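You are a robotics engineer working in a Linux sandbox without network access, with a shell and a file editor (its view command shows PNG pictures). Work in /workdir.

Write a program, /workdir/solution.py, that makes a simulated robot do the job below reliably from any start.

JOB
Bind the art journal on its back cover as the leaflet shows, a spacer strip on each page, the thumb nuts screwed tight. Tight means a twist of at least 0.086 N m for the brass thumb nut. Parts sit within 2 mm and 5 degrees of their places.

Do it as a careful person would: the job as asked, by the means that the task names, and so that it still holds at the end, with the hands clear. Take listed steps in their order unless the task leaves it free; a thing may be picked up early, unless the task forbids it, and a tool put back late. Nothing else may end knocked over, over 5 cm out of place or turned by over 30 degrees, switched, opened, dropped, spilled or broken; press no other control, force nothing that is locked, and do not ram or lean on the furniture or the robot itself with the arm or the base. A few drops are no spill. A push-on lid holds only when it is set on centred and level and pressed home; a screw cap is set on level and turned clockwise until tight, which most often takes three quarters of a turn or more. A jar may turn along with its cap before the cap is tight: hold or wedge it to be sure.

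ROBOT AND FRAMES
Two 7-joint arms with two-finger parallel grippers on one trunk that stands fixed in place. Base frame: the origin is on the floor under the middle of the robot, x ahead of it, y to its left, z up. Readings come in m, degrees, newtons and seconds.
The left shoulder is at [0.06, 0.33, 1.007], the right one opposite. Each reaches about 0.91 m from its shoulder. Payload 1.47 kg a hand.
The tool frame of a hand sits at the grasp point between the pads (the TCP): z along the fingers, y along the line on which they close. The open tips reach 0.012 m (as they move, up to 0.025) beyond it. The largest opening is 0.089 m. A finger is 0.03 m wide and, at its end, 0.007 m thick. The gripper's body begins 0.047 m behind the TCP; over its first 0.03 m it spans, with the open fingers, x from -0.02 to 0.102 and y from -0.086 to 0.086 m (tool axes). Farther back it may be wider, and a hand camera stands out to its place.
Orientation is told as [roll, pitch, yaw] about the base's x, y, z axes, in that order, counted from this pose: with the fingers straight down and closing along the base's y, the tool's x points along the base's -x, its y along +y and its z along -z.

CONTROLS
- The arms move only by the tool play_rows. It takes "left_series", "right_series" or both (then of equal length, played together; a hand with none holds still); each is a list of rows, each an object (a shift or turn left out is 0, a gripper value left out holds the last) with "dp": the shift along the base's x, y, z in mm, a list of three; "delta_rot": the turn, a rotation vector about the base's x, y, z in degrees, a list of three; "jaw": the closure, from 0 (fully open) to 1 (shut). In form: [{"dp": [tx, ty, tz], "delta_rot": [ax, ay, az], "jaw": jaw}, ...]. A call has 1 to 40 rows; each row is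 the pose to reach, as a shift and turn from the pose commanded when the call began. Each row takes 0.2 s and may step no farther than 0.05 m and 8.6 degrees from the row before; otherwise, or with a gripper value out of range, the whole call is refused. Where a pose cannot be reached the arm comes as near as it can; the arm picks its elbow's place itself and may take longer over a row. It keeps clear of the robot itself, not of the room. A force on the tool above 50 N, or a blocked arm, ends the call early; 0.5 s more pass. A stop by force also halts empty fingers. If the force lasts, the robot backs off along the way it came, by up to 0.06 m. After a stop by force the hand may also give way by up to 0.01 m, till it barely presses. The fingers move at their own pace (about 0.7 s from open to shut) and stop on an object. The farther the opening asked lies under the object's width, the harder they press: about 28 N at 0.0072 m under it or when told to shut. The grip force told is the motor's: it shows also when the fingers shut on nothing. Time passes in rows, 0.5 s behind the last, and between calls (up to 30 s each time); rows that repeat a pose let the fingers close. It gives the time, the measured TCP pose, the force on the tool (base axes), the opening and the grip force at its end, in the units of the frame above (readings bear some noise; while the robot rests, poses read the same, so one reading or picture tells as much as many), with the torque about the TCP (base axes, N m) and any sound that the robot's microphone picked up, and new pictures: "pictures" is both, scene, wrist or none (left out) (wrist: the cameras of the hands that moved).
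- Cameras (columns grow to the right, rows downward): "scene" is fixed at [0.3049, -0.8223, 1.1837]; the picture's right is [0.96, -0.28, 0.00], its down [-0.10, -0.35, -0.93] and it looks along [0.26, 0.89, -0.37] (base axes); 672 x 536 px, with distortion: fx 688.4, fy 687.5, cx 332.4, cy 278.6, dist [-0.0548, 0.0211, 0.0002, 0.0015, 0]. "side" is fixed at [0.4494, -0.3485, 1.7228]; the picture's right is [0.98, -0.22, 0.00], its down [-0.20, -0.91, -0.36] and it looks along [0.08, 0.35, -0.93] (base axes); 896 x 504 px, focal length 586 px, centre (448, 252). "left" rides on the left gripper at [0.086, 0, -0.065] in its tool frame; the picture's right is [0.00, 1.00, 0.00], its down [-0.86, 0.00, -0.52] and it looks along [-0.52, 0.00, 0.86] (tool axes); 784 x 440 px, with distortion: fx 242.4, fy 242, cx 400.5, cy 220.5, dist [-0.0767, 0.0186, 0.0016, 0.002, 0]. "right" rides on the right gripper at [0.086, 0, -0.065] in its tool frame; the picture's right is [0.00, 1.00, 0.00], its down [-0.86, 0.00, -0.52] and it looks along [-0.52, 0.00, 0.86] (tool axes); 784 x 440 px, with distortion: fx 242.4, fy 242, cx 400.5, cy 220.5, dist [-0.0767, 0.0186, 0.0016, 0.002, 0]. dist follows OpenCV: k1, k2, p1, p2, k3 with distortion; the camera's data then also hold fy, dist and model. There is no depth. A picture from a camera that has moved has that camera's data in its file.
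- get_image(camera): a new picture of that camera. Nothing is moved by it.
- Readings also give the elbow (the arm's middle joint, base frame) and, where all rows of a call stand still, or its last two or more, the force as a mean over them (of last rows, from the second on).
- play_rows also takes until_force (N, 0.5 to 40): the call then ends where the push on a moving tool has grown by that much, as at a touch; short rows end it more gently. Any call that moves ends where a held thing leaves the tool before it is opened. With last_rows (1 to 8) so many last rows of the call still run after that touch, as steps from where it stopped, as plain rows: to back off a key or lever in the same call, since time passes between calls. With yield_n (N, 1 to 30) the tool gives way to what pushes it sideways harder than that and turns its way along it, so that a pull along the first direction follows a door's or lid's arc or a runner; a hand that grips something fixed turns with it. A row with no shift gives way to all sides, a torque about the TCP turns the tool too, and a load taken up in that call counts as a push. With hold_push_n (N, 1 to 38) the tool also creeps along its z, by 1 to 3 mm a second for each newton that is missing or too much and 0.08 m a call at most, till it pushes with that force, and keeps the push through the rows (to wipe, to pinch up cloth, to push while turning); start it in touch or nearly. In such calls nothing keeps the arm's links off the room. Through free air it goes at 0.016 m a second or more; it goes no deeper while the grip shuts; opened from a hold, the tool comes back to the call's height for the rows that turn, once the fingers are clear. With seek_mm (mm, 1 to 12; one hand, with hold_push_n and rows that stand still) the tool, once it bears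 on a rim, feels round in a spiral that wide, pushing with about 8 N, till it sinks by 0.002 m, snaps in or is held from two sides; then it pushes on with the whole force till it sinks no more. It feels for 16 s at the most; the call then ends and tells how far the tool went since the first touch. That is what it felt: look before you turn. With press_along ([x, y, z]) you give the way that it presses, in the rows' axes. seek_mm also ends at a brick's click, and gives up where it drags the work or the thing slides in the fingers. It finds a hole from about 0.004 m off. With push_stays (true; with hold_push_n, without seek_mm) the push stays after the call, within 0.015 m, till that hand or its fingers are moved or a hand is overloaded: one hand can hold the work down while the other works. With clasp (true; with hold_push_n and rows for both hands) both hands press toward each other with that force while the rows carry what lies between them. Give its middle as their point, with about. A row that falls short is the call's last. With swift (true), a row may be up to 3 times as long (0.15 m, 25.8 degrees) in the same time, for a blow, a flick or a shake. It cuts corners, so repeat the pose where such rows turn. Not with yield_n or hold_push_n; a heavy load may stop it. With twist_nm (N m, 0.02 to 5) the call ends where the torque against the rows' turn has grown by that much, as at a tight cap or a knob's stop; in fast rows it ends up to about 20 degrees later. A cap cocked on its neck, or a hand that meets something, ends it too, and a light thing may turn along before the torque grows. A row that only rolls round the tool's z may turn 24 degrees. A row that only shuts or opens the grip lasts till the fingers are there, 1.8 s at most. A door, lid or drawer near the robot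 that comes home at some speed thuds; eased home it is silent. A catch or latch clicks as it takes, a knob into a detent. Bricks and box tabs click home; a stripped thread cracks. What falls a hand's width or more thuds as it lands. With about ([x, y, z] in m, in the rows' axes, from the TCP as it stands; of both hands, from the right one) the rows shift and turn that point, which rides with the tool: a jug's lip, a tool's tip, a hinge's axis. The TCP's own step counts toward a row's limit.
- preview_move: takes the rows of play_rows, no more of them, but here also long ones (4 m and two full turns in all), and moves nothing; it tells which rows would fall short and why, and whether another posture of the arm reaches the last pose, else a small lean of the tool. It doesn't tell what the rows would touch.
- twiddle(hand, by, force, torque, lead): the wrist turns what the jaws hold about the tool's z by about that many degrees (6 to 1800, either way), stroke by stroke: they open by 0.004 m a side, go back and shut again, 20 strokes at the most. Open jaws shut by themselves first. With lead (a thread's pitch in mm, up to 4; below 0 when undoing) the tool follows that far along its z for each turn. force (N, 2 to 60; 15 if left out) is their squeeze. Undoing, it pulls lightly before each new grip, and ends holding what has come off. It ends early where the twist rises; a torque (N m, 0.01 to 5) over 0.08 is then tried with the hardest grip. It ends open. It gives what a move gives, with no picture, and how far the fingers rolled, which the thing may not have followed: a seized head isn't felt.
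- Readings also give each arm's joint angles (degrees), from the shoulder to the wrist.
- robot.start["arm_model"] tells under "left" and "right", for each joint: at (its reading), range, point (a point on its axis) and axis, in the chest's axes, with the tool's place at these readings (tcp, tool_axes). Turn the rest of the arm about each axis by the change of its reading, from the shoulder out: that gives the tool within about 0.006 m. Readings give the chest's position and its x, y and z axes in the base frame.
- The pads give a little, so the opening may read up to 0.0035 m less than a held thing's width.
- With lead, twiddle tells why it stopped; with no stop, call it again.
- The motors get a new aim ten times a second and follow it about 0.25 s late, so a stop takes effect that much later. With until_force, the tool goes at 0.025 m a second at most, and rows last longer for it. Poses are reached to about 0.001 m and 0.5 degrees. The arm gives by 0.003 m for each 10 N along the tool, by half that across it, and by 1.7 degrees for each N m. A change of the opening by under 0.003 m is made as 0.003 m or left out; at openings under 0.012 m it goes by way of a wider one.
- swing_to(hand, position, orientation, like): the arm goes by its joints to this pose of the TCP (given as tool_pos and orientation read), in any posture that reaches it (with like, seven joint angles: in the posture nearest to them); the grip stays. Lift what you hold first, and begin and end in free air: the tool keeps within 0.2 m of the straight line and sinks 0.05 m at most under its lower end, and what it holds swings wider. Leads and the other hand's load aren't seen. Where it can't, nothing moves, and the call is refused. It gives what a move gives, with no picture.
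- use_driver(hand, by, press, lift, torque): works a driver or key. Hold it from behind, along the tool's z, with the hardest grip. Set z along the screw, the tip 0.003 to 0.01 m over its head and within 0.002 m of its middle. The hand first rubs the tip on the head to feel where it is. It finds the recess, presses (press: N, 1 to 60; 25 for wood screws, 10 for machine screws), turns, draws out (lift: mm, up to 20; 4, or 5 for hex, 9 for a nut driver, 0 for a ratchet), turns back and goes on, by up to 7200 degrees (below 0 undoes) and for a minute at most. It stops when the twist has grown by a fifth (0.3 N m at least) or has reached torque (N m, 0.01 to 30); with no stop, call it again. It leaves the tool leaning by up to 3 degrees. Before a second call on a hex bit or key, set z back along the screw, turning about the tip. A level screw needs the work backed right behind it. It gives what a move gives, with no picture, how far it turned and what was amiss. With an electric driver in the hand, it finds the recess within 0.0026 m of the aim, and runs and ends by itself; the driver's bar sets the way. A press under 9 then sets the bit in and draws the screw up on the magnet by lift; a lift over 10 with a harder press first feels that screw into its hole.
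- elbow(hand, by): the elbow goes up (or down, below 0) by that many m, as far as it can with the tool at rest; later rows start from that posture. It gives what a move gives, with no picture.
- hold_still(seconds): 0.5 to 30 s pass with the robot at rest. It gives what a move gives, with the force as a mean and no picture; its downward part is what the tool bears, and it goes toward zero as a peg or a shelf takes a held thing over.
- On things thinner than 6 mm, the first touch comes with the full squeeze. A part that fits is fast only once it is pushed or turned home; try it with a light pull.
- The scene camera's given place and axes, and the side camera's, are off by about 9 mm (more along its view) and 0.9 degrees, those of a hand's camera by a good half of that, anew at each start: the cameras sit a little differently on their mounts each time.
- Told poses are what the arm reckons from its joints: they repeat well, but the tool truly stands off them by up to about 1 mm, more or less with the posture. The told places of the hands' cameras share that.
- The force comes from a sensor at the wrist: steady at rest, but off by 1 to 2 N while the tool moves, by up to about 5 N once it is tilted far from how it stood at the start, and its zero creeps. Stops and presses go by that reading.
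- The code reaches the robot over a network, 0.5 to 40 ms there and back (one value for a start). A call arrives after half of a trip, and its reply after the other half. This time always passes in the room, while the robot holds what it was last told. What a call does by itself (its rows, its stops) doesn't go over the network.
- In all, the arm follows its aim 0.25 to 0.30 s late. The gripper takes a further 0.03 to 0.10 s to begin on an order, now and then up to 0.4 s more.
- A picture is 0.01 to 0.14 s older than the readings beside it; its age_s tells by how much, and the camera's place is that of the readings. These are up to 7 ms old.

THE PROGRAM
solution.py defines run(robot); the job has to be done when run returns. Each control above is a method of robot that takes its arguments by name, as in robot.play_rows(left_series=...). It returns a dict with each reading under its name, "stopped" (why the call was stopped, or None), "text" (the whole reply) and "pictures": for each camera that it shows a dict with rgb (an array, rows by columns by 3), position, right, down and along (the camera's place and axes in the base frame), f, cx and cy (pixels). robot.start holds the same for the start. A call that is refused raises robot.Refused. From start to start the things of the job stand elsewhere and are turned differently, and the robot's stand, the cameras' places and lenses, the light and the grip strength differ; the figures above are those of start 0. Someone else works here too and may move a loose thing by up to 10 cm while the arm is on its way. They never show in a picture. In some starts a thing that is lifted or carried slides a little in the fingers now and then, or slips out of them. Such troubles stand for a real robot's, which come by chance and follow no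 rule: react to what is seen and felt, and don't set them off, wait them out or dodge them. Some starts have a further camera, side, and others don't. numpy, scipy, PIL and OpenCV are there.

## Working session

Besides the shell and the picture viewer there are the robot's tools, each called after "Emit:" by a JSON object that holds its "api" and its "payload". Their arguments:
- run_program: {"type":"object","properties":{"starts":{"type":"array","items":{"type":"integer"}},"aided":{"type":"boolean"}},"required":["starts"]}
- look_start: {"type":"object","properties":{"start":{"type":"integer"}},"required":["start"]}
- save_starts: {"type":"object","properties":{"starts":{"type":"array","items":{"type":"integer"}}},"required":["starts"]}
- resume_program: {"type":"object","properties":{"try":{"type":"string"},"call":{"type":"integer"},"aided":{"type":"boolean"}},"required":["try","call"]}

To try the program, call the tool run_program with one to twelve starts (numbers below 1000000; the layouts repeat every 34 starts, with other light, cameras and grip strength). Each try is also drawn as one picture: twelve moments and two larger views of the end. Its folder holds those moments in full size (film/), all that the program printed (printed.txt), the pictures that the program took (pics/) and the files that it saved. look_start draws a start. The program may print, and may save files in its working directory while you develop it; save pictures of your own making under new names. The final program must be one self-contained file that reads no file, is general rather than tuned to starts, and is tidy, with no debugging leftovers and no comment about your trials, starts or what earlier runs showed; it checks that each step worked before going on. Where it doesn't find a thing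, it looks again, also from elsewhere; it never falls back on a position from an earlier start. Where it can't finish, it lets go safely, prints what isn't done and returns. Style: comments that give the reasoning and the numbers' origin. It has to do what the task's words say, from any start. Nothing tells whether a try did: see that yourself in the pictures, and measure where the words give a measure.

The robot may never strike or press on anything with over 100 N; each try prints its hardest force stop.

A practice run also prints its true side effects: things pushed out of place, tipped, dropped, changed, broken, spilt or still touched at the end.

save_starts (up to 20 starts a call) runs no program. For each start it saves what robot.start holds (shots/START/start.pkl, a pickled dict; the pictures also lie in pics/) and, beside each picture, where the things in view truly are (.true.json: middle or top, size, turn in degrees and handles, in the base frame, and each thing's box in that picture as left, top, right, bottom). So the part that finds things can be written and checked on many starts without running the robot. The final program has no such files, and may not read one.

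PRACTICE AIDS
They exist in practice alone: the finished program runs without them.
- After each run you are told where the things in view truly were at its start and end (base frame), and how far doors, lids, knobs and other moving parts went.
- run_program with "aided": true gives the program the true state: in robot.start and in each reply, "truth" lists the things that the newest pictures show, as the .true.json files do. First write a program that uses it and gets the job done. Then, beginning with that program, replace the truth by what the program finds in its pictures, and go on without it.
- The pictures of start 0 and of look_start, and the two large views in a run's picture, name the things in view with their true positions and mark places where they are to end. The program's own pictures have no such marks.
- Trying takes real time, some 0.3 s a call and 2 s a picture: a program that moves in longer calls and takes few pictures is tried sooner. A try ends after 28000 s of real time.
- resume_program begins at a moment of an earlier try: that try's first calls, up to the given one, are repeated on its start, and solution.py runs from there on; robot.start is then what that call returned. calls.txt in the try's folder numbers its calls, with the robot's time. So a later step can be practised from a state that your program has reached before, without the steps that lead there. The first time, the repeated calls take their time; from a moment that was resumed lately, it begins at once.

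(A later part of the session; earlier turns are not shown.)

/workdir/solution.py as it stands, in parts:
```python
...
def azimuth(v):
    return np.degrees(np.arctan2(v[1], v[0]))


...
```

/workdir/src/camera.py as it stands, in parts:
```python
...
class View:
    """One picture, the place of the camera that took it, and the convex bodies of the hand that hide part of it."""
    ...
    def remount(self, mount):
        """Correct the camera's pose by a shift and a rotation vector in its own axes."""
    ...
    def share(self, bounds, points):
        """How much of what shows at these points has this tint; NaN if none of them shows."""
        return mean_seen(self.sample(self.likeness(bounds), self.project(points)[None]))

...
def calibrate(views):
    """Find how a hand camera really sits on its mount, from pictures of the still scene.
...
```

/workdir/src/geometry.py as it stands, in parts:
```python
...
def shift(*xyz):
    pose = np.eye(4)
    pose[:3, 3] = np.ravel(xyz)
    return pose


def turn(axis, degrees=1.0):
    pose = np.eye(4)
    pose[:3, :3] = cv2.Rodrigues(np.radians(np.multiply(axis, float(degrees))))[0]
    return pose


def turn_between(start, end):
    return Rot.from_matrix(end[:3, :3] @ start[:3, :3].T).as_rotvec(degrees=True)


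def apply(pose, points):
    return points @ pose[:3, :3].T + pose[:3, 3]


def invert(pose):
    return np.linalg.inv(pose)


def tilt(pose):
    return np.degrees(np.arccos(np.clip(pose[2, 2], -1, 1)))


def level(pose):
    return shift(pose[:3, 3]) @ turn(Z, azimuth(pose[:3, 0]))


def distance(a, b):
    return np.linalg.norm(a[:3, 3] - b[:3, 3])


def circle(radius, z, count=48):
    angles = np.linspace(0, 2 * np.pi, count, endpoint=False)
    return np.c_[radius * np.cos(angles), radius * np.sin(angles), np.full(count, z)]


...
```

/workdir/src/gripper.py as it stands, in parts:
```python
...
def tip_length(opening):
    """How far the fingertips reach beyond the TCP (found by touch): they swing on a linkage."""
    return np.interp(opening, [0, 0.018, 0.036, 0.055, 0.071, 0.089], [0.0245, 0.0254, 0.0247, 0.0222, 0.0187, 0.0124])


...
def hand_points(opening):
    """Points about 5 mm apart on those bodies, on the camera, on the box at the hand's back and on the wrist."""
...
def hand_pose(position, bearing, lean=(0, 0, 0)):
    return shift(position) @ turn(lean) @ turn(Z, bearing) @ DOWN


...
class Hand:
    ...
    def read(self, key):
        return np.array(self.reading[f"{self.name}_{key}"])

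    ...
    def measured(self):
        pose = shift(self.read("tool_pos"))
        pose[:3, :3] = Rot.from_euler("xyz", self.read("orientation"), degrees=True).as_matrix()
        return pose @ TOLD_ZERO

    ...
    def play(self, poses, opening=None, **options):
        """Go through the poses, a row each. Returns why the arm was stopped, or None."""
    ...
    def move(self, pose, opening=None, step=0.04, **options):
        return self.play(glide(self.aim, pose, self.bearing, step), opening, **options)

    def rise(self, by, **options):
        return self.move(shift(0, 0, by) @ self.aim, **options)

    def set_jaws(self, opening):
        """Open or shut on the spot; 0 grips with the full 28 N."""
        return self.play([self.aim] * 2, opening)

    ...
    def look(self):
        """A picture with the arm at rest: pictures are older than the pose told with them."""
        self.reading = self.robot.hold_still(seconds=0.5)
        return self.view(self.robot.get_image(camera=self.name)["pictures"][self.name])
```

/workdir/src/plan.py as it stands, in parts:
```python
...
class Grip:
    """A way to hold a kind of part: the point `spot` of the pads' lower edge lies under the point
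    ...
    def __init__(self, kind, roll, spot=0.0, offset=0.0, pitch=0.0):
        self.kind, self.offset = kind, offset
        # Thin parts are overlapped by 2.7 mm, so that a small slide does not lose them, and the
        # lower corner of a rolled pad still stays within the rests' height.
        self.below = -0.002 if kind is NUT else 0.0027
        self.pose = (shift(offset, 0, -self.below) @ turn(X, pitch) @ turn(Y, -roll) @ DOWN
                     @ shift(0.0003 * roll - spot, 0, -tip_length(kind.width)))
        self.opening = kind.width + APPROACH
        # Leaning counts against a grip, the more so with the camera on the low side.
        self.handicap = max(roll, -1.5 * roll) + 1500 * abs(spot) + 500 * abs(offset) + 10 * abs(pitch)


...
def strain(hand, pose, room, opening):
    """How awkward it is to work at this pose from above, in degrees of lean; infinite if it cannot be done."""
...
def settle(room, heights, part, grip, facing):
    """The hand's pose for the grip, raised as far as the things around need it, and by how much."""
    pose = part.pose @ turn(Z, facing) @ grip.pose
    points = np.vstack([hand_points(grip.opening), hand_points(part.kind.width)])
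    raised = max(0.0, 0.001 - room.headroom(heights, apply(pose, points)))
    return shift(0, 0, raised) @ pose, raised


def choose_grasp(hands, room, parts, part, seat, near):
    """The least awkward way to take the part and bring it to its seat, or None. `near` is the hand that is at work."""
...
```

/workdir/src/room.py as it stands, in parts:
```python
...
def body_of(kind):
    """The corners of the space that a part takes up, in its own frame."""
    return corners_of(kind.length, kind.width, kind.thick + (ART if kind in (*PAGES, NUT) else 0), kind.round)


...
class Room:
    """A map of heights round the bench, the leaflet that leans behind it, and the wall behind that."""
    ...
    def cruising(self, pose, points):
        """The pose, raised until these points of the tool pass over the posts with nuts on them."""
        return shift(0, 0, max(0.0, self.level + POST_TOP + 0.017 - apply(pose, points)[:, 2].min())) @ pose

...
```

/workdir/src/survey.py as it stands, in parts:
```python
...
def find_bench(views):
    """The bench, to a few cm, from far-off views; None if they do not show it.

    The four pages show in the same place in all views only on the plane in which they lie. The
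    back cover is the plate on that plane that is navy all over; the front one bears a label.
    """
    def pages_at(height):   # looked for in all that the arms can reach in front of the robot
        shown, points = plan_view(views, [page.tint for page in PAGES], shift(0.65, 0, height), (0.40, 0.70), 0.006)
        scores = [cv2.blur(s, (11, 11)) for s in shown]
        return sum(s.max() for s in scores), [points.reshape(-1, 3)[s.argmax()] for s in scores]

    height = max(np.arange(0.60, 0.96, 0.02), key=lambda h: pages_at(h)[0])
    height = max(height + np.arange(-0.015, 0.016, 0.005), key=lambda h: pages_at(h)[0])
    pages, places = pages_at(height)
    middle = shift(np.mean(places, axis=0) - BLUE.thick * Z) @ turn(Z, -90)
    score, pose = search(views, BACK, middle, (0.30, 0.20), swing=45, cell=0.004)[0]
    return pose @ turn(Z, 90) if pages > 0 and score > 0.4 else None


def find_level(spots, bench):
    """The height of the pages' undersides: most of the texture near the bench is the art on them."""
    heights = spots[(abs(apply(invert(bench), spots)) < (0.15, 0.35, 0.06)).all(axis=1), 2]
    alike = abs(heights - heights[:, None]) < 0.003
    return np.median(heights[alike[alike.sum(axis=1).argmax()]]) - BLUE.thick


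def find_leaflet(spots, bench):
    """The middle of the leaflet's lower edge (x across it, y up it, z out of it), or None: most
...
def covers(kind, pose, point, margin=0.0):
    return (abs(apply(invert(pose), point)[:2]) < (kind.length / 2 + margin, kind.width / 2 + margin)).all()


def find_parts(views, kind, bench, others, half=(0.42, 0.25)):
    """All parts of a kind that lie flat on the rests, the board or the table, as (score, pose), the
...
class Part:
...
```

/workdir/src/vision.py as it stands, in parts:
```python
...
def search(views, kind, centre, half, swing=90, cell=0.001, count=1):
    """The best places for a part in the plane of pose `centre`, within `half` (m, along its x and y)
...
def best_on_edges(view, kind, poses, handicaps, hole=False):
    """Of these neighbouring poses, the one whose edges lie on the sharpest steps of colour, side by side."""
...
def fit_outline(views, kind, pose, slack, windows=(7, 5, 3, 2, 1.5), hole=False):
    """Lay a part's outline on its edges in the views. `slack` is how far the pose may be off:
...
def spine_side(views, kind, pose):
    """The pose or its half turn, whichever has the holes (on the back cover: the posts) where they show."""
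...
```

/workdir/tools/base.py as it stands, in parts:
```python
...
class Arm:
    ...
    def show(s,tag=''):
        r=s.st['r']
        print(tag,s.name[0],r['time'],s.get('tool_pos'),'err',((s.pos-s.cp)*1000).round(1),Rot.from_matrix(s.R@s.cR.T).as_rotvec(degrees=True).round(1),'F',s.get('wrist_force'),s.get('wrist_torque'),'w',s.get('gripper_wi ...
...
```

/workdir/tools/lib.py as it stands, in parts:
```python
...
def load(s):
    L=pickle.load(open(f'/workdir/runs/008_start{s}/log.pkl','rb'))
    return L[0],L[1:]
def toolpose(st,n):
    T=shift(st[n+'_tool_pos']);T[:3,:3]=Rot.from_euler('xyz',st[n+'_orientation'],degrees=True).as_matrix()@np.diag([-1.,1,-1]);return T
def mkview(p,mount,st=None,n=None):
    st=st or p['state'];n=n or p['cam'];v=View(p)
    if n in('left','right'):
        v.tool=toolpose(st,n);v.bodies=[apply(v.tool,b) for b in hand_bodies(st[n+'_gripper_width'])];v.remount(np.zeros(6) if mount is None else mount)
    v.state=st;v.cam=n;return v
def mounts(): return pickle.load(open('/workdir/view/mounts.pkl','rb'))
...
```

```bash
cd /workdir; cat >> src/vision.py <<'E'


def is_sure(fit):
    """Three sides of a part at least show an edge where the fitted outline runs."""
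    return np.sum(fit.support > 0.35) >= min(3, np.isfinite(fit.support).sum()) >= 2


def see_held(view, grip, pose):
    """Where a part is between the pads. They fix it crosswise, but it may slide and tip between them."""
    kind, pivot = grip.kind, shift(grip.offset, 0, 0)
    tips, sinks = ([0], [0]) if kind.round else (np.arange(-8, 8.1), np.arange(-0.002, 0.0021, 0.001))
    grid = np.array(list(product(np.arange(-0.012, 0.0121, 0.0005), tips, sinks)))
    poses = np.array([pose @ pivot @ shift(x, 0, z) @ turn(Y, tip) @ invert(pivot) for x, tip, z in grid])
    pose = best_on_edges(view, kind, poses, 0.04 * np.linalg.norm(grid / (0.012, 8, 0.003), axis=1), hole=True)
    return fit_outline([view], kind, pose, (0.002, 0.0005, 0.0005, 1, 1, 1), (2.5, 2, 1.5), hole=True)


def see_near(views, kind, pose, half, drops):
    """Fits for the likeliest places of a part within `half` (m) of a pose, on planes these `drops` below it."""
    swing = 9 if half < 0.01 else 90
    hits = [hit for drop in drops for hit in search(views, kind, shift(0, 0, -drop) @ level(pose), (half, half), swing, count=3)]
    for score, place in sorted(hits, key=lambda hit: -hit[0])[:5]:
        if score > 0.25:
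            yield fit_outline(views, kind, place, (0.003, 0.003, 0.003, 0.5, 0.5, 2))
E
cat > src/job.py <<'E'
# ---------------------------------------------------------------------------------------------
# The job.
# ---------------------------------------------------------------------------------------------
# Places from which the left hand looks over its half of the bench (the right one mirrors them):
# TCP from the bench's middle, bearing, lean. The wide spread of bearings settles the camera's mount.
LOOKOUTS = (((-0.07, 0.16, 0.17), -120, (0, -12)), ((-0.04, 0.20, 0.115), -135, (0, 0)),
            ((-0.06, 0.15, 0.115), -90, (0, 0)), ((-0.06, 0.23, 0.115), -60, (-18, 0)),
            ((-0.06, 0.20, 0.115), 0, (0, -18)), ((-0.06, 0.20, 0.115), 90, (0, 0)))
# Where to try next if a hole misses its post: it takes the tip within 1.4 mm.
SECOND_TRIES = [np.zeros(3)] * 2 + list(circle(0.0015, 0, 6))
TIGHT = 0.18   # N m: twice what is asked, since the wrist's sensor wavers by some 0.03 while it turns


class Setback(Exception):
    """Something did not come off; looking again may mend it."""


class Job:
    def __init__(self, robot):
        self.robot = robot
        self.hands = [Hand(robot, "right"), Hand(robot, "left")]
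        self.hand = None      # the hand that is over the bench
        self.room = None
        self.loose, self.stack = [], []

    # ----- Finding the things -----

    def first_look(self):
        pictures = self.robot.start["pictures"]
        views = [View(pictures[name]) for name in ("scene", "side") if name in pictures]
        views += [hand.view(pictures[hand.name]) for hand in self.hands]
        for outward in (0.0, 0.1, None):
            bench = find_bench(views)
            if bench is not None or outward is None:
                return bench
            for hand in self.hands:
                hand.move(shift(0.02, outward * hand.side, 0.06) @ hand.aim)
                views.append(hand.look())

    def look_round(self, hand, middle, aside):
        self.call(hand)
        views = []
        for place, bearing, (roll, pitch) in LOOKOUTS:
            place = middle + np.multiply(np.add(place, aside), (1, hand.side, 1))
            hand.move(hand_pose(place, bearing * hand.side, (roll * hand.side, pitch, 0)), WIDEST)
            views.append(hand.look())
        return views

    def survey(self):
        bench = self.first_look()
        if bench is None:
            raise Setback("the kit was not found")
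        views, spots = {hand: [] for hand in self.hands}, {}
        for aside in ((0, 0, 0), (-0.01, 0.09, 0.01), (-0.03, -0.08, 0.03)):
            for hand in self.hands:
                views[hand] += self.look_round(hand, bench[:3, 3], aside)
                if hand not in spots and (calibrated := calibrate(views[hand])):
                    hand.mount, spots[hand] = calibrated
                    for view in views[hand]:
                        view.remount(hand.mount)
            if len(spots) == 2 and self.take_stock(sum(views.values(), []), np.vstack(list(spots.values())), bench):
                return
        raise Setback("not all of the kit was found")

    def take_stock(self, views, spots, bench):
        plane = shift(*bench[:2, 3], find_level(spots, bench)) @ turn(Z, -90)
        score, pose = search(views, BACK, plane, (0.1, 0.1), swing=45, cell=0.002)[0]
        back = Part(BACK, spine_side(views, BACK, fit_outline(views, BACK, pose, (0.003, 0.003, 0.0005, 0.1, 0.1, 2)).pose))
        bench = level(back.pose @ turn(Z, 90 if back.pose[0, 1] > 0 else -90))
        leaflet = find_leaflet(spots, bench)
        self.stack, self.loose = [back], []
        for kind in dict.fromkeys(STEPS):
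            found = find_parts(views, kind, bench, self.stack + self.loose)[:STEPS.count(kind)]
            self.loose += [Part(kind, spine_side(views, kind, self.refined(views, kind, pose))) for _, pose in found]
        if score < 0.3 or leaflet is None or len(self.loose) < len(STEPS):
            return False
        self.room = Room(views, bench, leaflet)
        return True

    @staticmethod
    def refined(views, kind, pose):
        near = sorted(views, key=lambda view: np.linalg.norm(view.origin - pose[:3, 3]))[:4]
        fit = fit_outline(near, kind, pose, (0.004, 0.004, 0.004, 0.1, 0.1, 2))
        return level(fit.pose) if is_sure(fit) else pose

    def locate(self, part, views):
        """Find a loose part in close views: where it was, else wherever it may have been put."""
        others = [other for other in self.stack + self.loose if other is not part]
        above_rests = part.pose[2, 3] - self.room.level
        for half, drops in ((0.008, [0.0]), (0.12, above_rests + np.array([0, REST, REST + BOARD]))):
            for fit in see_near(views, part.kind, part.pose, half, drops):
                if is_sure(fit) and not any(o.kind is part.kind and covers(o.kind, o.pose, fit.pose[:3, 3]) for o in others):
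                    pose = fit.pose if tilt(fit.pose) > 2 else level(fit.pose)
                    moved = distance(pose, part.pose)
                    part.pose = pose if half < 0.01 else spine_side(views, part.kind, pose)
                    if half > 0.01 or moved > 0.008:
                        raise Setback(f"the {part.kind.name} has moved")
                    return
        self.seek(part)

    def seek(self, part):
        """Look over the whole bench for a part that is lost."""
        others = [other for other in self.stack + self.loose if other is not part]
        for aside in ((0, 0, 0), (-0.01, 0.09, 0.01), (-0.03, -0.08, 0.03)):
            views = sum((self.look_round(hand, self.room.bench[:3, 3], aside) for hand in self.hands), [])
            for _, pose in find_parts(views, part.kind, self.room.bench, others):
                part.pose = spine_side(views, part.kind, self.refined(views, part.kind, pose))
                raise Setback(f"the {part.kind.name} had to be looked for")
        raise Setback(f"the {part.kind.name} is lost")

    def see_book(self):
        """Measure the book by its top sheet, with the hand that is to work on it: it has play in
        its brackets, and each arm has its own small errors."""
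        top = [part for part in self.stack if not part.kind.round][-1]
        fit = next(see_near([self.hand.look()], top.kind, top.pose, 0.006, [0.0]), None)
        if fit is None or not is_sure(fit):
            raise Setback("the book was not seen clearly")
        moved = level(fit.pose) @ invert(top.pose)
        moved[2, 3] = 0.0
        for part in self.stack:
            part.pose = moved @ part.pose

    def seat(self, kind, post):
        """Where the next part is to lie."""
        height = sum(part.kind.thick for part in self.stack if not part.kind.round) + (WASHER.thick if kind is NUT else 0)
        return self.stack[0].pose @ shift(post, BACK.spine - kind.spine, height)

    # ----- Moving about -----

    def call(self, hand):
        """One hand works at a time; the other waits out of its way."""
        if self.hand is not hand:
            self.park()
        self.hand = hand

    def park(self):
        if self.hand:
            if self.room:
                self.travel(self.hand.parking, WIDEST)
            self.hand.move(self.hand.parking, WIDEST)
            self.hand = None

    def travel(self, goal, opening=None, load=np.empty((0, 3))):
        """Go up to cruising height and over to above the goal. `load` are a held part's corners in the tool frame."""
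        hand = self.hand
        points = np.vstack([hand_points(hand.opening), hand_points(opening or hand.opening), load])
        up = self.room.cruising(hand.aim, points)
        stopped = hand.move(up, step=0.015) if distance(up, hand.aim) > 0.002 else None
        stopped = stopped or hand.play(self.room.way(hand, goal, points), opening)
        if stopped:
            raise Setback(f"the {hand.name} arm was stopped: {stopped}")

    # ----- The steps -----

    def pick(self, part, grasp):
        """Look at the part from above and from close by, and take it. Returns its pose in the tool frame."""
        hand, grip, kind = grasp.hand, grasp.grip, part.kind
        heights = self.room.heights(self.stack + self.loose, part, 0.002)
        self.travel(settle(self.room, heights, part, grip, grasp.facing)[0], grip.opening)
        views = [hand.look()]
        self.locate(part, views)
        hand.move(shift(0, 0, kind.thick + 0.016) @ settle(self.room, heights, part, grip, grasp.facing)[0], step=0.02)
        self.locate(part, views + [hand.look()])
        pose, raised = settle(self.room, heights, part, grip, grasp.facing)
        if kind.thick + grip.below - raised < 0.0035:
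            # On a bare top the pads get hold only with their very tips, so the top is felt for.
            hand.move(shift(0, 0, -0.006) @ pose, step=0.0015, until_force=3)
            hand.rise(tip_length(kind.width) - tip_length(grip.opening) + 0.0002)
        elif hand.move(pose, step=0.003, until_force=5):
            raise Setback(f"the fingers met something beside the {kind.name}")
        hand.set_jaws(0.0)
        if not kind.width - 0.0035 < hand.read("gripper_width") < kind.width + 0.002:
            hand.set_jaws(grip.opening)
            raise Setback(f"the {kind.name} was not gripped")
        # The pads draw the part onto their middle line; along them it stays where it was seen.
        along, _, up = (invert(hand.measured @ invert(grip.pose)) @ part.pose)[:3, 3]
        return invert(grip.pose) @ shift(along, 0, up)

    def carry(self, part, grasp, hold):
        """Bring the part over its seat and see how it lies in the fingers now."""
        hand = grasp.hand
        try:
            self.travel(grasp.seat @ turn(Z, grasp.facing) @ invert(hold), load=apply(hold, body_of(part.kind)))
            view = hand.look()
        finally:
            part.pose = hand.measured @ hold
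        if hand.read("gripper_width") < part.kind.width - 0.0035:
            raise Setback(f"the {part.kind.name} slipped from the fingers")
        part.pose = see_held(view, grasp.grip, part.pose).pose
        return invert(hand.measured) @ part.pose

    def thread(self, part, grasp, hold):
        """Lower a sheet or a washer over the posts and let go of it on the stack."""
        hand, kind = grasp.hand, part.kind
        tips = self.stack[0].pose[2, 3] + POST_TOP - grasp.seat[2, 3]
        for miss in SECOND_TRIES:
            hold = self.carry(part, grasp, hold)
            seated = grasp.seat @ turn(Z, grasp.facing) @ shift(miss) @ invert(hold)
            hand.move(shift(0, 0, tips + 0.003) @ seated, step=0.01)
            hand.move(shift(0, 0, tips - 0.005) @ seated, step=0.001, until_force=3)
            if hand.measured[2, 3] - seated[2, 3] < tips - 0.0025:
                break
        else:
            raise Setback(f"the {kind.name} did not go over the posts")
        # The fingertips reach below the part, so it slides the last few mm by its own weight.
        overhang = grasp.seat[2, 3] - apply(seated, hand_points(kind.width))[:, 2].min()
        for _ in range(3):
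            if not hand.move(shift(0, 0, overhang + 0.001) @ seated, step=0.002, until_force=7):
                break
        hand.set_jaws(kind.width + 0.012)
        part.pose = grasp.seat

    def screw(self, part, grasp, hold):
        """Set a nut on its post and turn it down until it is tight."""
        hand = grasp.hand
        tips = self.stack[0].pose[2, 3] + POST_TOP - grasp.seat[2, 3]
        hold = self.carry(part, grasp, hold)
        seated = grasp.seat @ turn(Z, grasp.facing) @ invert(hold)

        def sink(aside):
            hand.move(shift(aside + (tips + 0.003) * Z) @ seated, step=0.01)
            hand.move(shift(aside + (tips - NUT_SINKS - 0.003) * Z) @ seated, step=0.001, until_force=3)
            return hand.measured[2, 3]

        # The hole is out of sight, so it is felt: the nut sinks lower there than with its rim on the tip.
        rim = sink(0.0055 * seated[:3, 1])
        for miss in SECOND_TRIES + list(circle(0.003, 0, 12)):
            hand.rise(0.004)
            if rim - sink(miss) > NUT_SINKS / 2:
                break
        else:
            raise Setback("the nut did not go onto its post")
        axis = level(hand.measured @ hold)
        hand.play(self.stroke(axis, invert(axis) @ hand.aim, 60), hold_push_n=3, press_along=[0, 0, -1])
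        hand.set_jaws(NUT.width + 0.010)
        part.pose = shift(*axis[:2, 3], grasp.seat[2, 3])
        self.tighten(part)

    @staticmethod
    def stroke(axis, grip, degrees, start=0):
        """The poses of a hand that turns a nut clockwise by so many degrees."""
        return [axis @ turn(Z, start - by) @ grip for by in np.linspace(0, degrees, int(np.ceil(abs(degrees) / 8)) + 1)[1:]]

    def tighten(self, part):
        hand = self.hand
        grip, start, sweep = choose_stroke(hand, self.room, part.pose)
        axis = shift(0, 0, 0.0015) @ part.pose
        self.travel(axis @ turn(Z, start) @ grip.pose, NUT.width + 0.010)
        if hand.move(axis @ turn(Z, start) @ grip.pose, step=0.004, until_force=5):
            raise Setback("the fingers met something beside the nut")
        turned = 0
        while turned < 10 * 360:
            hand.set_jaws(0.0)
            if not NUT.width - 0.0035 < hand.read("gripper_width") < NUT.width + 0.002:
                raise Setback("the nut is not on its post")
            before, stops = hand.bearing, 0
            while stops < 3 and before - hand.bearing < sweep - 5:
                done = before - hand.bearing
                stopped = hand.play(self.stroke(axis, grip.pose, sweep - done, start - done), twist_nm=TIGHT)
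                stops = stops + 1 if stopped and before - hand.bearing < done + 15 else int(bool(stopped))
            turned += before - hand.bearing
            hand.set_jaws(NUT.width + 0.010)
            if stops == 3:
                return
            done = before - hand.bearing
            hand.play(self.stroke(axis, grip.pose, -done, start - done))
        raise Setback("the nut does not get tight")

    def check_seated(self, part):
        """See the part lie on the stack."""
        self.travel(self.hand.aim, WIDEST)
        view = self.hand.look()
        if part.kind is NUT:
            return
        grid = np.array(list(product(np.arange(-0.001, 0.03, 0.0005), np.arange(-0.001, 0.0011, 0.0005), [0] if part.kind.round else np.arange(-6, 6.1, 2))))
        poses = np.array([part.pose @ shift(0, y, z) @ turn(Y, tip) for z, y, tip in grid])
        pose = best_on_edges(view, part.kind, poses, 0.02 * np.linalg.norm(grid / (0.02, 0.002, 6), axis=1))
        fit = fit_outline([view], part.kind, pose, (0.0007, 0.0007, 0.002, 2, 2, 1), (2.5, 2, 1.5))
        if not is_sure(fit) or distance(fit.pose, part.pose) > 0.0025:
            print("not seated?", part.kind.name, (invert(part.pose) @ fit.pose)[:3, 3], fit.support)

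    def add(self, kind, post):
        """Put the nearest part of a kind on the stack."""
        for attempt in range(8):
            try:
                hand = self.hand or self.hands[0]
                parts = sorted((part for part in self.loose if part.kind is kind), key=lambda part: np.linalg.norm(part.pose[:3, 3] - hand.shoulder))
                part = parts[0]
                grasp = choose_grasp(self.hands, self.room, self.stack + self.loose, part, self.seat(kind, post), self.hand)
                if grasp is None:
                    raise Setback(f"the {kind.name} cannot be reached")
                self.call(grasp.hand)
                self.travel(grasp.seat @ turn(Z, grasp.facing) @ grasp.grip.pose, WIDEST)
                before = self.seat(kind, post)
                self.see_book()
                grasp = grasp._replace(seat=self.seat(kind, post) @ invert(before) @ grasp.seat)
                hold = self.pick(part, grasp)
                (self.screw if kind is NUT else self.thread)(part, grasp, hold)
                self.check_seated(part)
                self.loose.remove(part)
                self.stack.append(part)
                return
            except Setback as setback:
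                print(f"{setback}; trying again")
        raise Setback(f"the {kind.name} could not be put on")


def run(robot):
    job = Job(robot)
    try:
        job.survey()
        for number, kind in enumerate(STEPS):
            job.add(kind, POSTS[number % 2] if kind.round else 0.0)
        print("The journal is bound.")
    except (Setback, robot.Refused) as trouble:
        print(f"Not done: {trouble}")
    job.park()
E
python3 - <<'E'
p='/workdir/src/plan.py';s=open(p).read()
s=s.replace('''        self.pose = (shift(offset, 0, -self.below) @ turn(X, pitch)''','''        self.pose = (shift(offset, 0, -self.below) @ turn(X, pitch)''')
s+='''

def choose_stroke(hand, room, nut):
    """The grip, the facing and the sweep (degrees) of the longest stroke that can turn a nut on its post."""
    facings = np.arange(-360, 361, 10)
    best = (-np.inf,)
    for roll in range(-24, 25, 4):
        grip = Grip(NUT, roll)
        free = [np.isfinite(strain(hand, nut @ turn(Z, facing) @ grip.pose, room, NUT.width + 0.010)) for facing in facings]
        sweep = 0
        for facing, here, before in zip(facings[1:], free[1:], free):
            sweep = sweep + 10 if here and before else 0
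            best = max(best, (min(sweep, 200) - 3 * abs(roll), grip, facing, min(sweep, 200)), key=lambda option: option[0])
    return best[1:]
'''
open(p,'w').write(s)
E
```

```text
(no output)
```

```bash
cd /workdir; sed -i 's/facings = np.arange(-360, 361, 10)/facings = np.arange(-180, 181, 10)/' src/plan.py
cat > tools/devtail.py <<'E'


# ===== DEV TAIL (not in the final program) =====
import pickle as _pk, time as _tm, traceback as _tb, sys as _sys
_LOG = open('log.txt', 'w', buffering=1) if not globals().get('_REPLAY') else _sys.stdout
_REC = []; _TRUTH = [None]; _NPIC = [0]
def _f(v, k=1000, d=1): return '(' + ' '.join('%.*f' % (d, x * k) for x in np.ravel(v)) + ')'
def _log(*a): print(*a, file=_LOG)
def _pz(p): return _f(p[:3, 3]) + ' yaw %.1f tip %s' % (azimuth(p[:3, 0]), _f(np.degrees(np.arcsin(p[2, :2])), 1))
def _tr(kind, pose):
    key = {'washer': 'cream washer', 'thumb nut': 'brass thumb nut'}.get(kind.name, kind.name)
    T = [t for t in _TRUTH[0] or [] if t['name'] == key]
    if not T: return ''
    t = min(T, key=lambda t: np.linalg.norm(np.array(t['centre']) - pose[:3, 3]))
    return ' TRUE %s z %s yaw %s tilt %s' % (_f(t['centre'][:2], d=0), _f(t['foot_top_z'], d=0), t['yaw'], t['tilt'])
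class _Rec:
    def __init__(s, robot): s._r = robot; s.start = robot.start; s.Refused = robot.Refused; s.keep('start', {}, robot.start)
    def keep(s, name, kw, r):
        q = dict(r); q['pictures'] = {n: {k: v for k, v in p.items() if k != 'rgb'} for n, p in (r.get('pictures') or {}).items()}
        _REC.append((name, kw, q))
        if r.get('truth') is not None: _TRUTH[0] = r['truth']
    def __getattr__(s, name):
        def call(**kw):
            r = getattr(s._r, name)(**kw); s.keep(name, kw, r)
            if name == 'get_image': _NPIC[0] += 1; _log('  #%d pic %d %s' % (len(_REC) - 1, _NPIC[0], kw['camera']))
            elif name != 'hold_still':
                h = kw.get('hand') or ('left' if 'left_series' in kw else 'right'); rows = kw.get(h + '_series', [])
                extra = [l for l in r['text'].split('\n') if not l.startswith(('left', 'right', 'time', 'chest', 'stopped'))]
                _log('  #%d t%.0f %s n%d %s %s F%s Tz%.2f w%.1f %s %s' % (len(_REC) - 1, r['time'], h[0], len(rows), ' '.join('%s=%s' % (k[:5], v) for k, v in kw.items() if not k.endswith('series')), _f(r[h + '_tool_pos']), _f(r[h + '_wrist_force'], 1), r[h + '_wrist_torque'][2], r[h + '_gripper_width'] * 1000, ('STOP ' + r['stopped'][:75]) if r['stopped'] else '', extra or ''))
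            return r
        return call
def _wrap(name, show, owner=None):
    old = getattr(owner, name) if owner else globals()[name]
    def new(*a, **k):
        r = old(*a, **k); show(r, *a, **k); return r
    setattr(owner, name, new) if owner else globals().__setitem__(name, new)
_wrap('fit_outline', lambda r, v, kind, *a, **k: _log('    fit', kind.name, len(v), _pz(r.pose), 'sup', _f(r.support, 1, 2), 'b%.2f' % r.bias, _tr(kind, r.pose)))
_wrap('choose_grasp', lambda r, hands, room, parts, part, *a, **k: _log('== %s %s' % (part.kind.name, _pz(part.pose)), r and '%s roll %.0f pitch %.0f off %.0f h%.0f facing %s' % (r.hand.name, np.degrees(np.arcsin(r.grip.pose[2, 0])), np.degrees(np.arcsin(r.grip.pose[2, 1])), r.grip.offset * 1000, r.grip.handicap, r.facing), 'cpu %.0f wall %.0f' % (_tm.process_time(), _tm.time() - _T0)))
_wrap('choose_stroke', lambda r, *a, **k: _log('    stroke', r[0].handicap, r[1:]))
_wrap('calibrate', lambda r, *a, **k: _log('    mount', r and (_f(r[0]), len(r[1]))))
_wrap('find_bench', lambda r, *a, **k: _log('    bench', None if r is None else _pz(r)))
_wrap('carry', lambda r, job, part, grasp, hold: _log('    hold change', _pz(invert(hold) @ r), 'vs grip', _pz(grasp.grip.pose @ r), 'seat', _pz(grasp.seat)), Job)
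_oi = Setback.__init__
def _ni(s, *a): _oi(s, *a); _log('!! SETBACK', *a)
Setback.__init__ = _ni
_run = run; _T0 = _tm.time()
def run(robot):
    try: _run(_Rec(robot))
    except Exception: _log(_tb.format_exc()); print(_tb.format_exc()[-600:])
    finally:
        _log('END cpu %.0f wall %.0f' % (_tm.process_time(), _tm.time() - _T0))
        if not globals().get('_REPLAY'): _pk.dump(_REC, open('rec.pkl', 'wb'))
E
cat > tools/build.py <<'E'
import sys
parts=[open(f'/workdir/src/{f}.py').read().strip('\n') for f in('head','geometry','kit','gripper','camera','vision','survey','room','plan','job')]
s='\n\n\n'.join(parts)+'\n'
if '--dev' in sys.argv: s+=open('/workdir/tools/devtail.py').read()
for a in sys.argv[1:]:
    if a.endswith('.py'): s+='\n\n'+open(a).read()
compile(s,'solution.py','exec');open('/workdir/solution.py','w').write(s);print(len(s.split('\n')),'lines')
E
cat > tools/replay.py <<'E'
"""usage: replay.py RUNDIR [own]  : run src (or the run's own solution) against the recorded replies"""
import pickle,glob,sys,os,cv2
def load_run(d):
    d=d if os.path.exists(d) else glob.glob(f'/workdir/runs/{d}*')[0]
    R=pickle.load(open(d+'/rec.pkl','rb'));files=sorted(glob.glob(d+'/pics/*.png'),key=lambda f:int(os.path.basename(f).split('_')[0]));later=[f for f in files if not os.path.basename(f).startswith('000_')]
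    for i,(n,kw,r) in enumerate(R):
        for cam,p in r['pictures'].items(): p['file']=f'{d}/pics/000_{cam}.png' if i==0 else later.pop(0)
    return R
def pixels(r):
    for p in r['pictures'].values(): p['rgb']=cv2.imread(p['file'])[:,:,::-1].copy()
    return r
class Done(BaseException): pass
class Fake:
    class Refused(Exception): pass
    def __init__(s,R): s.R=R;s.i=0;s.start=pixels(R[0][2])
    def __getattr__(s,name):
        def call(**kw):
            s.i+=1
            if s.i>=len(s.R) or s.R[s.i][0]!=name: raise Done(f'diverged at {s.i}: {name}')
            return pixels(s.R[s.i][2])
        return call
if __name__=='__main__':
    R=load_run(sys.argv[1]);_REPLAY=True
    exec(open('/workdir/tools/lib.py').read());exec(open('/workdir/tools/devtail.py').read())
    try: run(Fake(R))
    except Done as e: print(e)
E
sed -i 's/return pose @ turn(Z, 90) if pages > 0 and score > 0.4 else None/return pose @ turn(Z, 90) if pages > 0 and score > 0.2 else None/' src/survey.py
python3 tools/build.py --dev
# a kinematic mock: no contacts, pictures replayed from the survey data, to catch plain errors before a real try
cat > /tmp/mock.py <<'E'
exec(open('/workdir/tools/lib.py').read());_REPLAY=True
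exec(open('/workdir/tools/devtail.py').read())
info,P=load(0);M=mounts();_,V=views(0)
class Mock:
    class Refused(Exception): pass
    def __init__(s):
        s.start=pickle.load(open('/workdir/shots/0/start.pkl','rb'));s.r={k:v for k,v in s.start.items() if k!='pictures'};s.T={n:toolpose(s.r,n) for n in('left','right')};s.w=0
    def play_rows(s,**kw):
        n='left' if 'left_series' in kw else 'right';T0=s.T[n];prev=T0
        assert 1<=len(kw[n+'_series'])<=40
        for row in kw[n+'_series']:
            T=turn(row['delta_rot'])@T0;T[:3,3]=T0[:3,3]+np.array(row['dp'])/1000
            assert distance(T,prev)<.05 and np.linalg.norm(turn_between(prev,T))<8.6,(distance(T,prev),turn_between(prev,T))
            prev=T
            if 'jaw' in row: s.r[n+'_gripper_width']=max((1-row['jaw'])*.089,s.w if row['jaw']==1 else 0)
        s.T[n]=T;s.r[n+'_tool_pos']=T[:3,3];s.r[n+'_orientation']=Rot.from_matrix((T@TOLD_ZERO)[:3,:3]).as_euler('xyz',degrees=True);s.r['text']=''
        s.r['stopped']='twist' if 'twist_nm' in kw and np.random.rand()<.7 else None
        return dict(s.r)
    def hold_still(s,**kw): return dict(s.r)
    def get_image(s,camera): return {'pictures':{camera:s.start['pictures'][camera]}}
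m=Mock()
Job.look_round_real=Job.look_round
def lr(self,hand,*a):
    Job.look_round_real(self,hand,*a);return [mkview(p,None) for p in P if p['cam']==hand.name]
Job.look_round=lr
def loc(self,part,views): m.w=part.kind.width
Job.locate=loc;Job.see_book=lambda s:None
see_held=lambda v,g,p:Fit(p,0,0,0,0)
Job.check_seated=lambda s,p:s.travel(s.hand.aim,WIDEST)
run(m)
E
python3 /tmp/mock.py | cut -c1-170 | grep -v '^  #' | head -70
```

```text
1207 lines
    bench (650.0 -24.0 752.7) yaw 3.0 tip (0.0 0.0)
    mount ('(2.2 4.2 8.9 -0.9 14.0 -0.2)', 355)
    mount ('(5.6 6.0 -0.3 -0.8 0.1 -6.7)', 894)
    fit back cover 12 (647.3 -24.4 758.2) yaw -90.0 tip (-0.1 -0.0) sup (0.61 0.77 0.51 0.76) b-0.17 
    fit blue page 4 (541.7 210.9 757.3) yaw -89.9 tip (-0.0 0.0) sup (0.97 0.93 0.85 0.93) b-0.10 
    fit spacer strip 4 (571.4 -100.6 757.9) yaw -89.8 tip (-0.0 -0.0) sup (0.80 0.62 nan 1.00) b0.02 
    fit spacer strip 4 (572.0 51.0 757.2) yaw -89.9 tip (-0.0 0.0) sup (nan 0.76 0.67 0.99) b-0.05 
    fit spacer strip 4 (528.0 50.7 757.1) yaw -89.9 tip (0.0 0.0) sup (1.00 0.35 0.71 1.00) b-0.09 
    fit spacer strip 4 (527.5 -100.8 758.4) yaw -89.8 tip (0.0 0.0) sup (0.86 0.60 1.00 1.00) b-0.22 
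    fit yellow page 4 (626.2 -260.4 758.4) yaw -89.8 tip (-0.0 -0.0) sup (0.96 1.00 1.00 1.00) b-0.00 
    fit green page 4 (710.3 211.0 757.7) yaw -89.9 tip (-0.0 -0.1) sup (1.00 0.94 0.76 0.71) b-0.30 
    fit pink page 4 (626.0 211.0 757.8) yaw -89.9 tip (0.0 -0.0) sup (0.96 1.00 0.97 0.99) b0.01 
    fit front cover 4 (710.3 -259.8 758.8) yaw -89.8 tip (0.0 -0.1) sup (0.88 0.84 0.98 0.38) b-0.46 
    fit washer 4 (541.9 -229.7 758.1) yaw -90.0 tip (0.0 0.0) sup (0.98 0.69 0.85 1.00) b-0.20 
    fit washer 4 (542.1 -289.8 757.6) yaw -89.9 tip (-0.0 0.0) sup (1.00 0.59 0.64 0.92) b-0.12 
    fit thumb nut 4 (572.4 -325.6 750.1) yaw -90.0 tip (0.0 -0.0) sup (0.94 0.95 0.87 0.99) b-0.00 
    fit thumb nut 4 (715.3 -12.4 750.2) yaw -90.0 tip (0.0 0.0) sup (nan nan nan nan) b0.00 
== blue page (541.7 210.9 757.3) yaw -89.9 tip (0.0 0.0) left roll 0 pitch 0 off 0 h0 facing 0 cpu 8 wall 6
    hold change (0.0 0.0 0.0) yaw 0.0 tip (-0.0 0.0) vs grip (0.0 0.0 0.0) yaw 0.0 tip (-0.0 0.0) seat (647.8 -24.4 761.2) yaw -90.0 tip (-0.1 -0.0)
== spacer strip (528.0 50.7 757.1) yaw -89.9 tip (0.0 0.0) left roll 0 pitch 0 off 0 h0 facing 0 cpu 8 wall 7
    hold change (0.0 0.0 0.0) yaw 0.0 tip (0.0 0.0) vs grip (0.0 0.0 0.0) yaw 0.0 tip (0.0 0.0) seat (666.3 -24.4 763.5) yaw -90.0 tip (-0.1 -0.0)
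== yellow page (626.2 -260.4 758.4) yaw -89.8 tip (0.0 0.0) right roll 0 pitch 0 off 0 h0 facing -180 cpu 8 wall 7
    hold change (0.0 0.0 -0.0) yaw 0.0 tip (0.0 0.0) vs grip (0.0 0.0 -0.0) yaw 0.0 tip (0.0 0.0) seat (647.8 -24.4 766.5) yaw -90.0 tip (-0.1 -0.0)
== spacer strip (527.5 -100.8 758.4) yaw -89.8 tip (0.0 0.0) right roll 0 pitch 0 off 0 h0 facing -180 cpu 8 wall 7
    hold change (0.0 0.0 0.0) yaw 0.0 tip (0.0 -0.0) vs grip (0.0 0.0 0.0) yaw 0.0 tip (0.0 -0.0) seat (666.3 -24.4 768.8) yaw -90.0 tip (-0.1 -0.0)
== green page (710.3 211.0 757.7) yaw -89.9 tip (0.0 0.0) left roll 0 pitch 0 off -20 h10 facing 0 cpu 8 wall 7
    hold change (-0.0 -0.0 0.0) yaw 0.0 tip (0.0 0.0) vs grip (-0.0 -0.0 0.0) yaw 0.0 tip (0.0 0.0) seat (647.8 -24.4 771.8) yaw -90.0 tip (-0.1 -0.0)
== spacer strip (572.0 51.0 757.2) yaw -89.9 tip (0.0 0.0) left roll 0 pitch 0 off 0 h0 facing 0 cpu 8 wall 7
    hold change (-0.0 -0.0 -0.0) yaw 0.0 tip (-0.0 0.0) vs grip (-0.0 -0.0 -0.0) yaw 0.0 tip (-0.0 0.0) seat (666.3 -24.4 774.1) yaw -90.0 tip (-0.1 -0.0)
== pink page (626.0 211.0 757.8) yaw -89.9 tip (0.0 0.0) left roll 0 pitch 0 off 0 h0 facing 0 cpu 8 wall 7
    hold change (0.0 -0.0 0.0) yaw 0.0 tip (-0.0 0.0) vs grip (0.0 -0.0 0.0) yaw 0.0 tip (-0.0 0.0) seat (647.8 -24.5 777.1) yaw -90.0 tip (-0.1 -0.0)
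== spacer strip (571.4 -100.6 757.9) yaw -89.8 tip (0.0 0.0) left roll 0 pitch 0 off 0 h0 facing 0 cpu 9 wall 7
    hold change (-0.0 -0.0 -0.0) yaw 0.0 tip (-0.0 0.0) vs grip (-0.0 -0.0 -0.0) yaw 0.0 tip (-0.0 0.0) seat (666.3 -24.5 779.4) yaw -90.0 tip (-0.1 -0.0)
== front cover (710.3 -259.8 758.8) yaw -89.8 tip (0.0 0.0) right roll 0 pitch 0 off -20 h10 facing -180 cpu 9 wall 7
    hold change (-0.0 0.0 0.0) yaw -0.0 tip (-0.0 0.0) vs grip (0.0 0.0 0.0) yaw -0.0 tip (-0.0 0.0) seat (647.3 -24.5 782.4) yaw -90.0 tip (-0.1 -0.0)
== washer (542.1 -289.8 757.6) yaw -89.9 tip (0.0 0.0) right roll 0 pitch 0 off 0 h0 facing -180 cpu 10 wall 8
    hold change (-0.0 0.0 -0.0) yaw 0.0 tip (0.0 -0.0) vs grip (-0.0 0.0 -0.0) yaw 0.0 tip (0.0 -0.0) seat (666.4 -66.5 785.3) yaw -90.0 tip (-0.1 -0.0)
== washer (541.9 -229.7 758.1) yaw -90.0 tip (0.0 0.0) right roll 0 pitch 0 off 0 h0 facing -180 cpu 10 wall 9
    hold change (0.0 0.0 -0.0) yaw 0.0 tip (0.0 -0.0) vs grip (0.0 0.0 -0.0) yaw 0.0 tip (0.0 -0.0) seat (666.3 17.5 785.5) yaw -90.0 tip (-0.1 -0.0)
== thumb nut (572.4 -325.6 750.1) yaw -90.0 tip (0.0 0.0) right roll 0 pitch 0 off 0 h0 facing -180 cpu 11 wall 10
    hold change (0.0 -0.0 0.0) yaw 0.0 tip (-0.0 0.0) vs grip (-0.0 -0.0 0.0) yaw 0.0 tip (-0.0 0.0) seat (666.4 -66.5 788.3) yaw -60.0 tip (-0.1 0.1)
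!! SETBACK the nut did not go onto its post
the nut did not go onto its post; trying again
== thumb nut (666.4 -66.5 813.2) yaw 120.0 tip (0.1 -0.1) right roll 0 pitch 0 off 0 h0 facing -30 cpu 12 wall 11
    hold change (0.0 0.0 -0.0) yaw 0.0 tip (0.0 -0.0) vs grip (0.0 0.0 -0.0) yaw 0.0 tip (0.0 -0.0) seat (666.4 -66.5 788.3) yaw 150.0 tip (0.1 -0.1)
!! SETBACK the nut did not go onto its post
the nut did not go onto its post; trying again
== thumb nut (666.4 -66.5 813.2) yaw 120.0 tip (0.1 -0.1) right roll 0 pitch 0 off 0 h0 facing -30 cpu 13 wall 12
    hold change (-0.0 -0.0 0.0) yaw 0.0 tip (0.0 0.0) vs grip (-0.0 -0.0 0.0) yaw 0.0 tip (0.0 0.0) seat (666.4 -66.5 788.3) yaw 150.0 tip (0.1 -0.1)
!! SETBACK the nut did not go onto its post
the nut did not go onto its post; trying again
== thumb nut (666.4 -66.5 813.2) yaw 120.0 tip (0.1 -0.1) right roll 0 pitch 0 off 0 h0 facing -30 cpu 14 wall 13
    hold change (0.0 0.0 0.0) yaw 0.0 tip (0.0 0.0) vs grip (-0.0 0.0 -0.0) yaw 0.0 tip (0.0 0.0) seat (666.4 -66.5 788.3) yaw 150.0 tip (0.1 -0.1)
!! SETBACK the nut did not go onto its post
the nut did not go onto its post; trying again
== thumb nut (666.4 -66.5 813.2) yaw 120.0 tip (0.1 -0.1) right roll 0 pitch 0 off 0 h0 facing -30 cpu 15 wall 13
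    hold change (0.0 0.0 0.0) yaw 0.0 tip (-0.0 0.0) vs grip (0.0 0.0 -0.0) yaw 0.0 tip (-0.0 0.0) seat (666.4 -66.5 788.3) yaw 150.0 tip (0.1 -0.1)
!! SETBACK the nut did not go onto its post
the nut did not go onto its post; trying again
== thumb nut (666.4 -66.5 813.2) yaw 120.0 tip (0.1 -0.1) right roll 0 pitch 0 off 0 h0 facing -30 cpu 15 wall 14
    hold change (-0.0 0.0 0.0) yaw 0.0 tip (0.0 0.0) vs grip (-0.0 0.0 0.0) yaw 0.0 tip (0.0 0.0) seat (666.4 -66.5 788.3) yaw 150.0 tip (0.1 -0.1)
!! SETBACK the nut did not go onto its post
the nut did not go onto its post; trying again
== thumb nut (666.4 -66.5 813.2) yaw 120.0 tip (0.1 -0.1) right roll 0 pitch 0 off 0 h0 facing -30 cpu 16 wall 15
    hold change (0.0 -0.0 0.0) yaw 0.0 tip (-0.0 0.0) vs grip (-0.0 -0.0 0.0) yaw 0.0 tip (-0.0 0.0) seat (666.4 -66.5 788.3) yaw 150.0 tip (0.1 -0.1)
!! SETBACK the nut did not go onto its post
the nut did not go onto its post; trying again
== thumb nut (666.4 -66.5 813.2) yaw 120.0 tip (0.1 -0.1) right roll 0 pitch 0 off 0 h0 facing -30 cpu 17 wall 16
    hold change (-0.0 -0.0 0.0) yaw 0.0 tip (0.0 0.0) vs grip (-0.0 -0.0 0.0) yaw 0.0 tip (0.0 0.0) seat (666.4 -66.5 788.3) yaw 150.0 tip (0.1 -0.1)
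!! SETBACK the nut did not go onto its post
```

```bash
cd /workdir; python3 - <<'E'
p='src/job.py';s=open(p).read()
s=s.replace('''        near = sorted(views, key=lambda view: np.linalg.norm(view.origin - pose[:3, 3]))[:4]
''','''        showing = [view for view in views if view.share(kind.tint, apply(pose, circle(kind.width / 3, kind.thick))) > 0.2]
        near = sorted(showing or views, key=lambda view: np.linalg.norm(view.origin - pose[:3, 3]))[:4]
''')
s=s.replace('''        back = Part(BACK, spine_side(views, BACK, fit_outline(views, BACK, pose, (0.003, 0.003, 0.0005, 0.1, 0.1, 2)).pose))
        bench = level(back.pose @ turn(Z, 90 if back.pose[0, 1] > 0 else -90))
''','''        pose = level(fit_outline(views, BACK, pose, (0.003, 0.003, 0.0005, 0.1, 0.1, 2)).pose)
        back, bench = Part(BACK, spine_side(views, BACK, pose)), pose @ turn(Z, 90)
''')
s=s.replace('''                hold = self.pick(part, grasp)
                (self.screw if kind is NUT else self.thread)(part, grasp, hold)
''','''                hold = self.pick(part, grasp)
                taken_from = part.pose
                try:
                    (self.screw if kind is NUT else self.thread)(part, grasp, hold)
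                except Setback:
                    self.put_back(part, taken_from)
                    raise
''')
s=s.replace('''    def thread(self, part, grasp, hold):''','''    def put_back(self, part, place):
        """If the part is still in the hand, lay it down where it came from."""
        hand = self.hand
        if hand.opening == 0 and hand.read("gripper_width") > part.kind.width - 0.0035:
            hold = invert(hand.measured) @ part.pose
            self.travel(place @ invert(hold), load=apply(hold, body_of(part.kind)))
            hand.move(place @ invert(hold), step=0.003, until_force=4)
            part.pose = place
        hand.set_jaws(part.kind.width + 0.012)

    def thread(self, part, grasp, hold):''')
s=s.replace("for attempt in range(8):","for attempt in range(4):")
open(p,'w').write(s)
E
python3 tools/build.py --dev
```

```text
1223 lines
```

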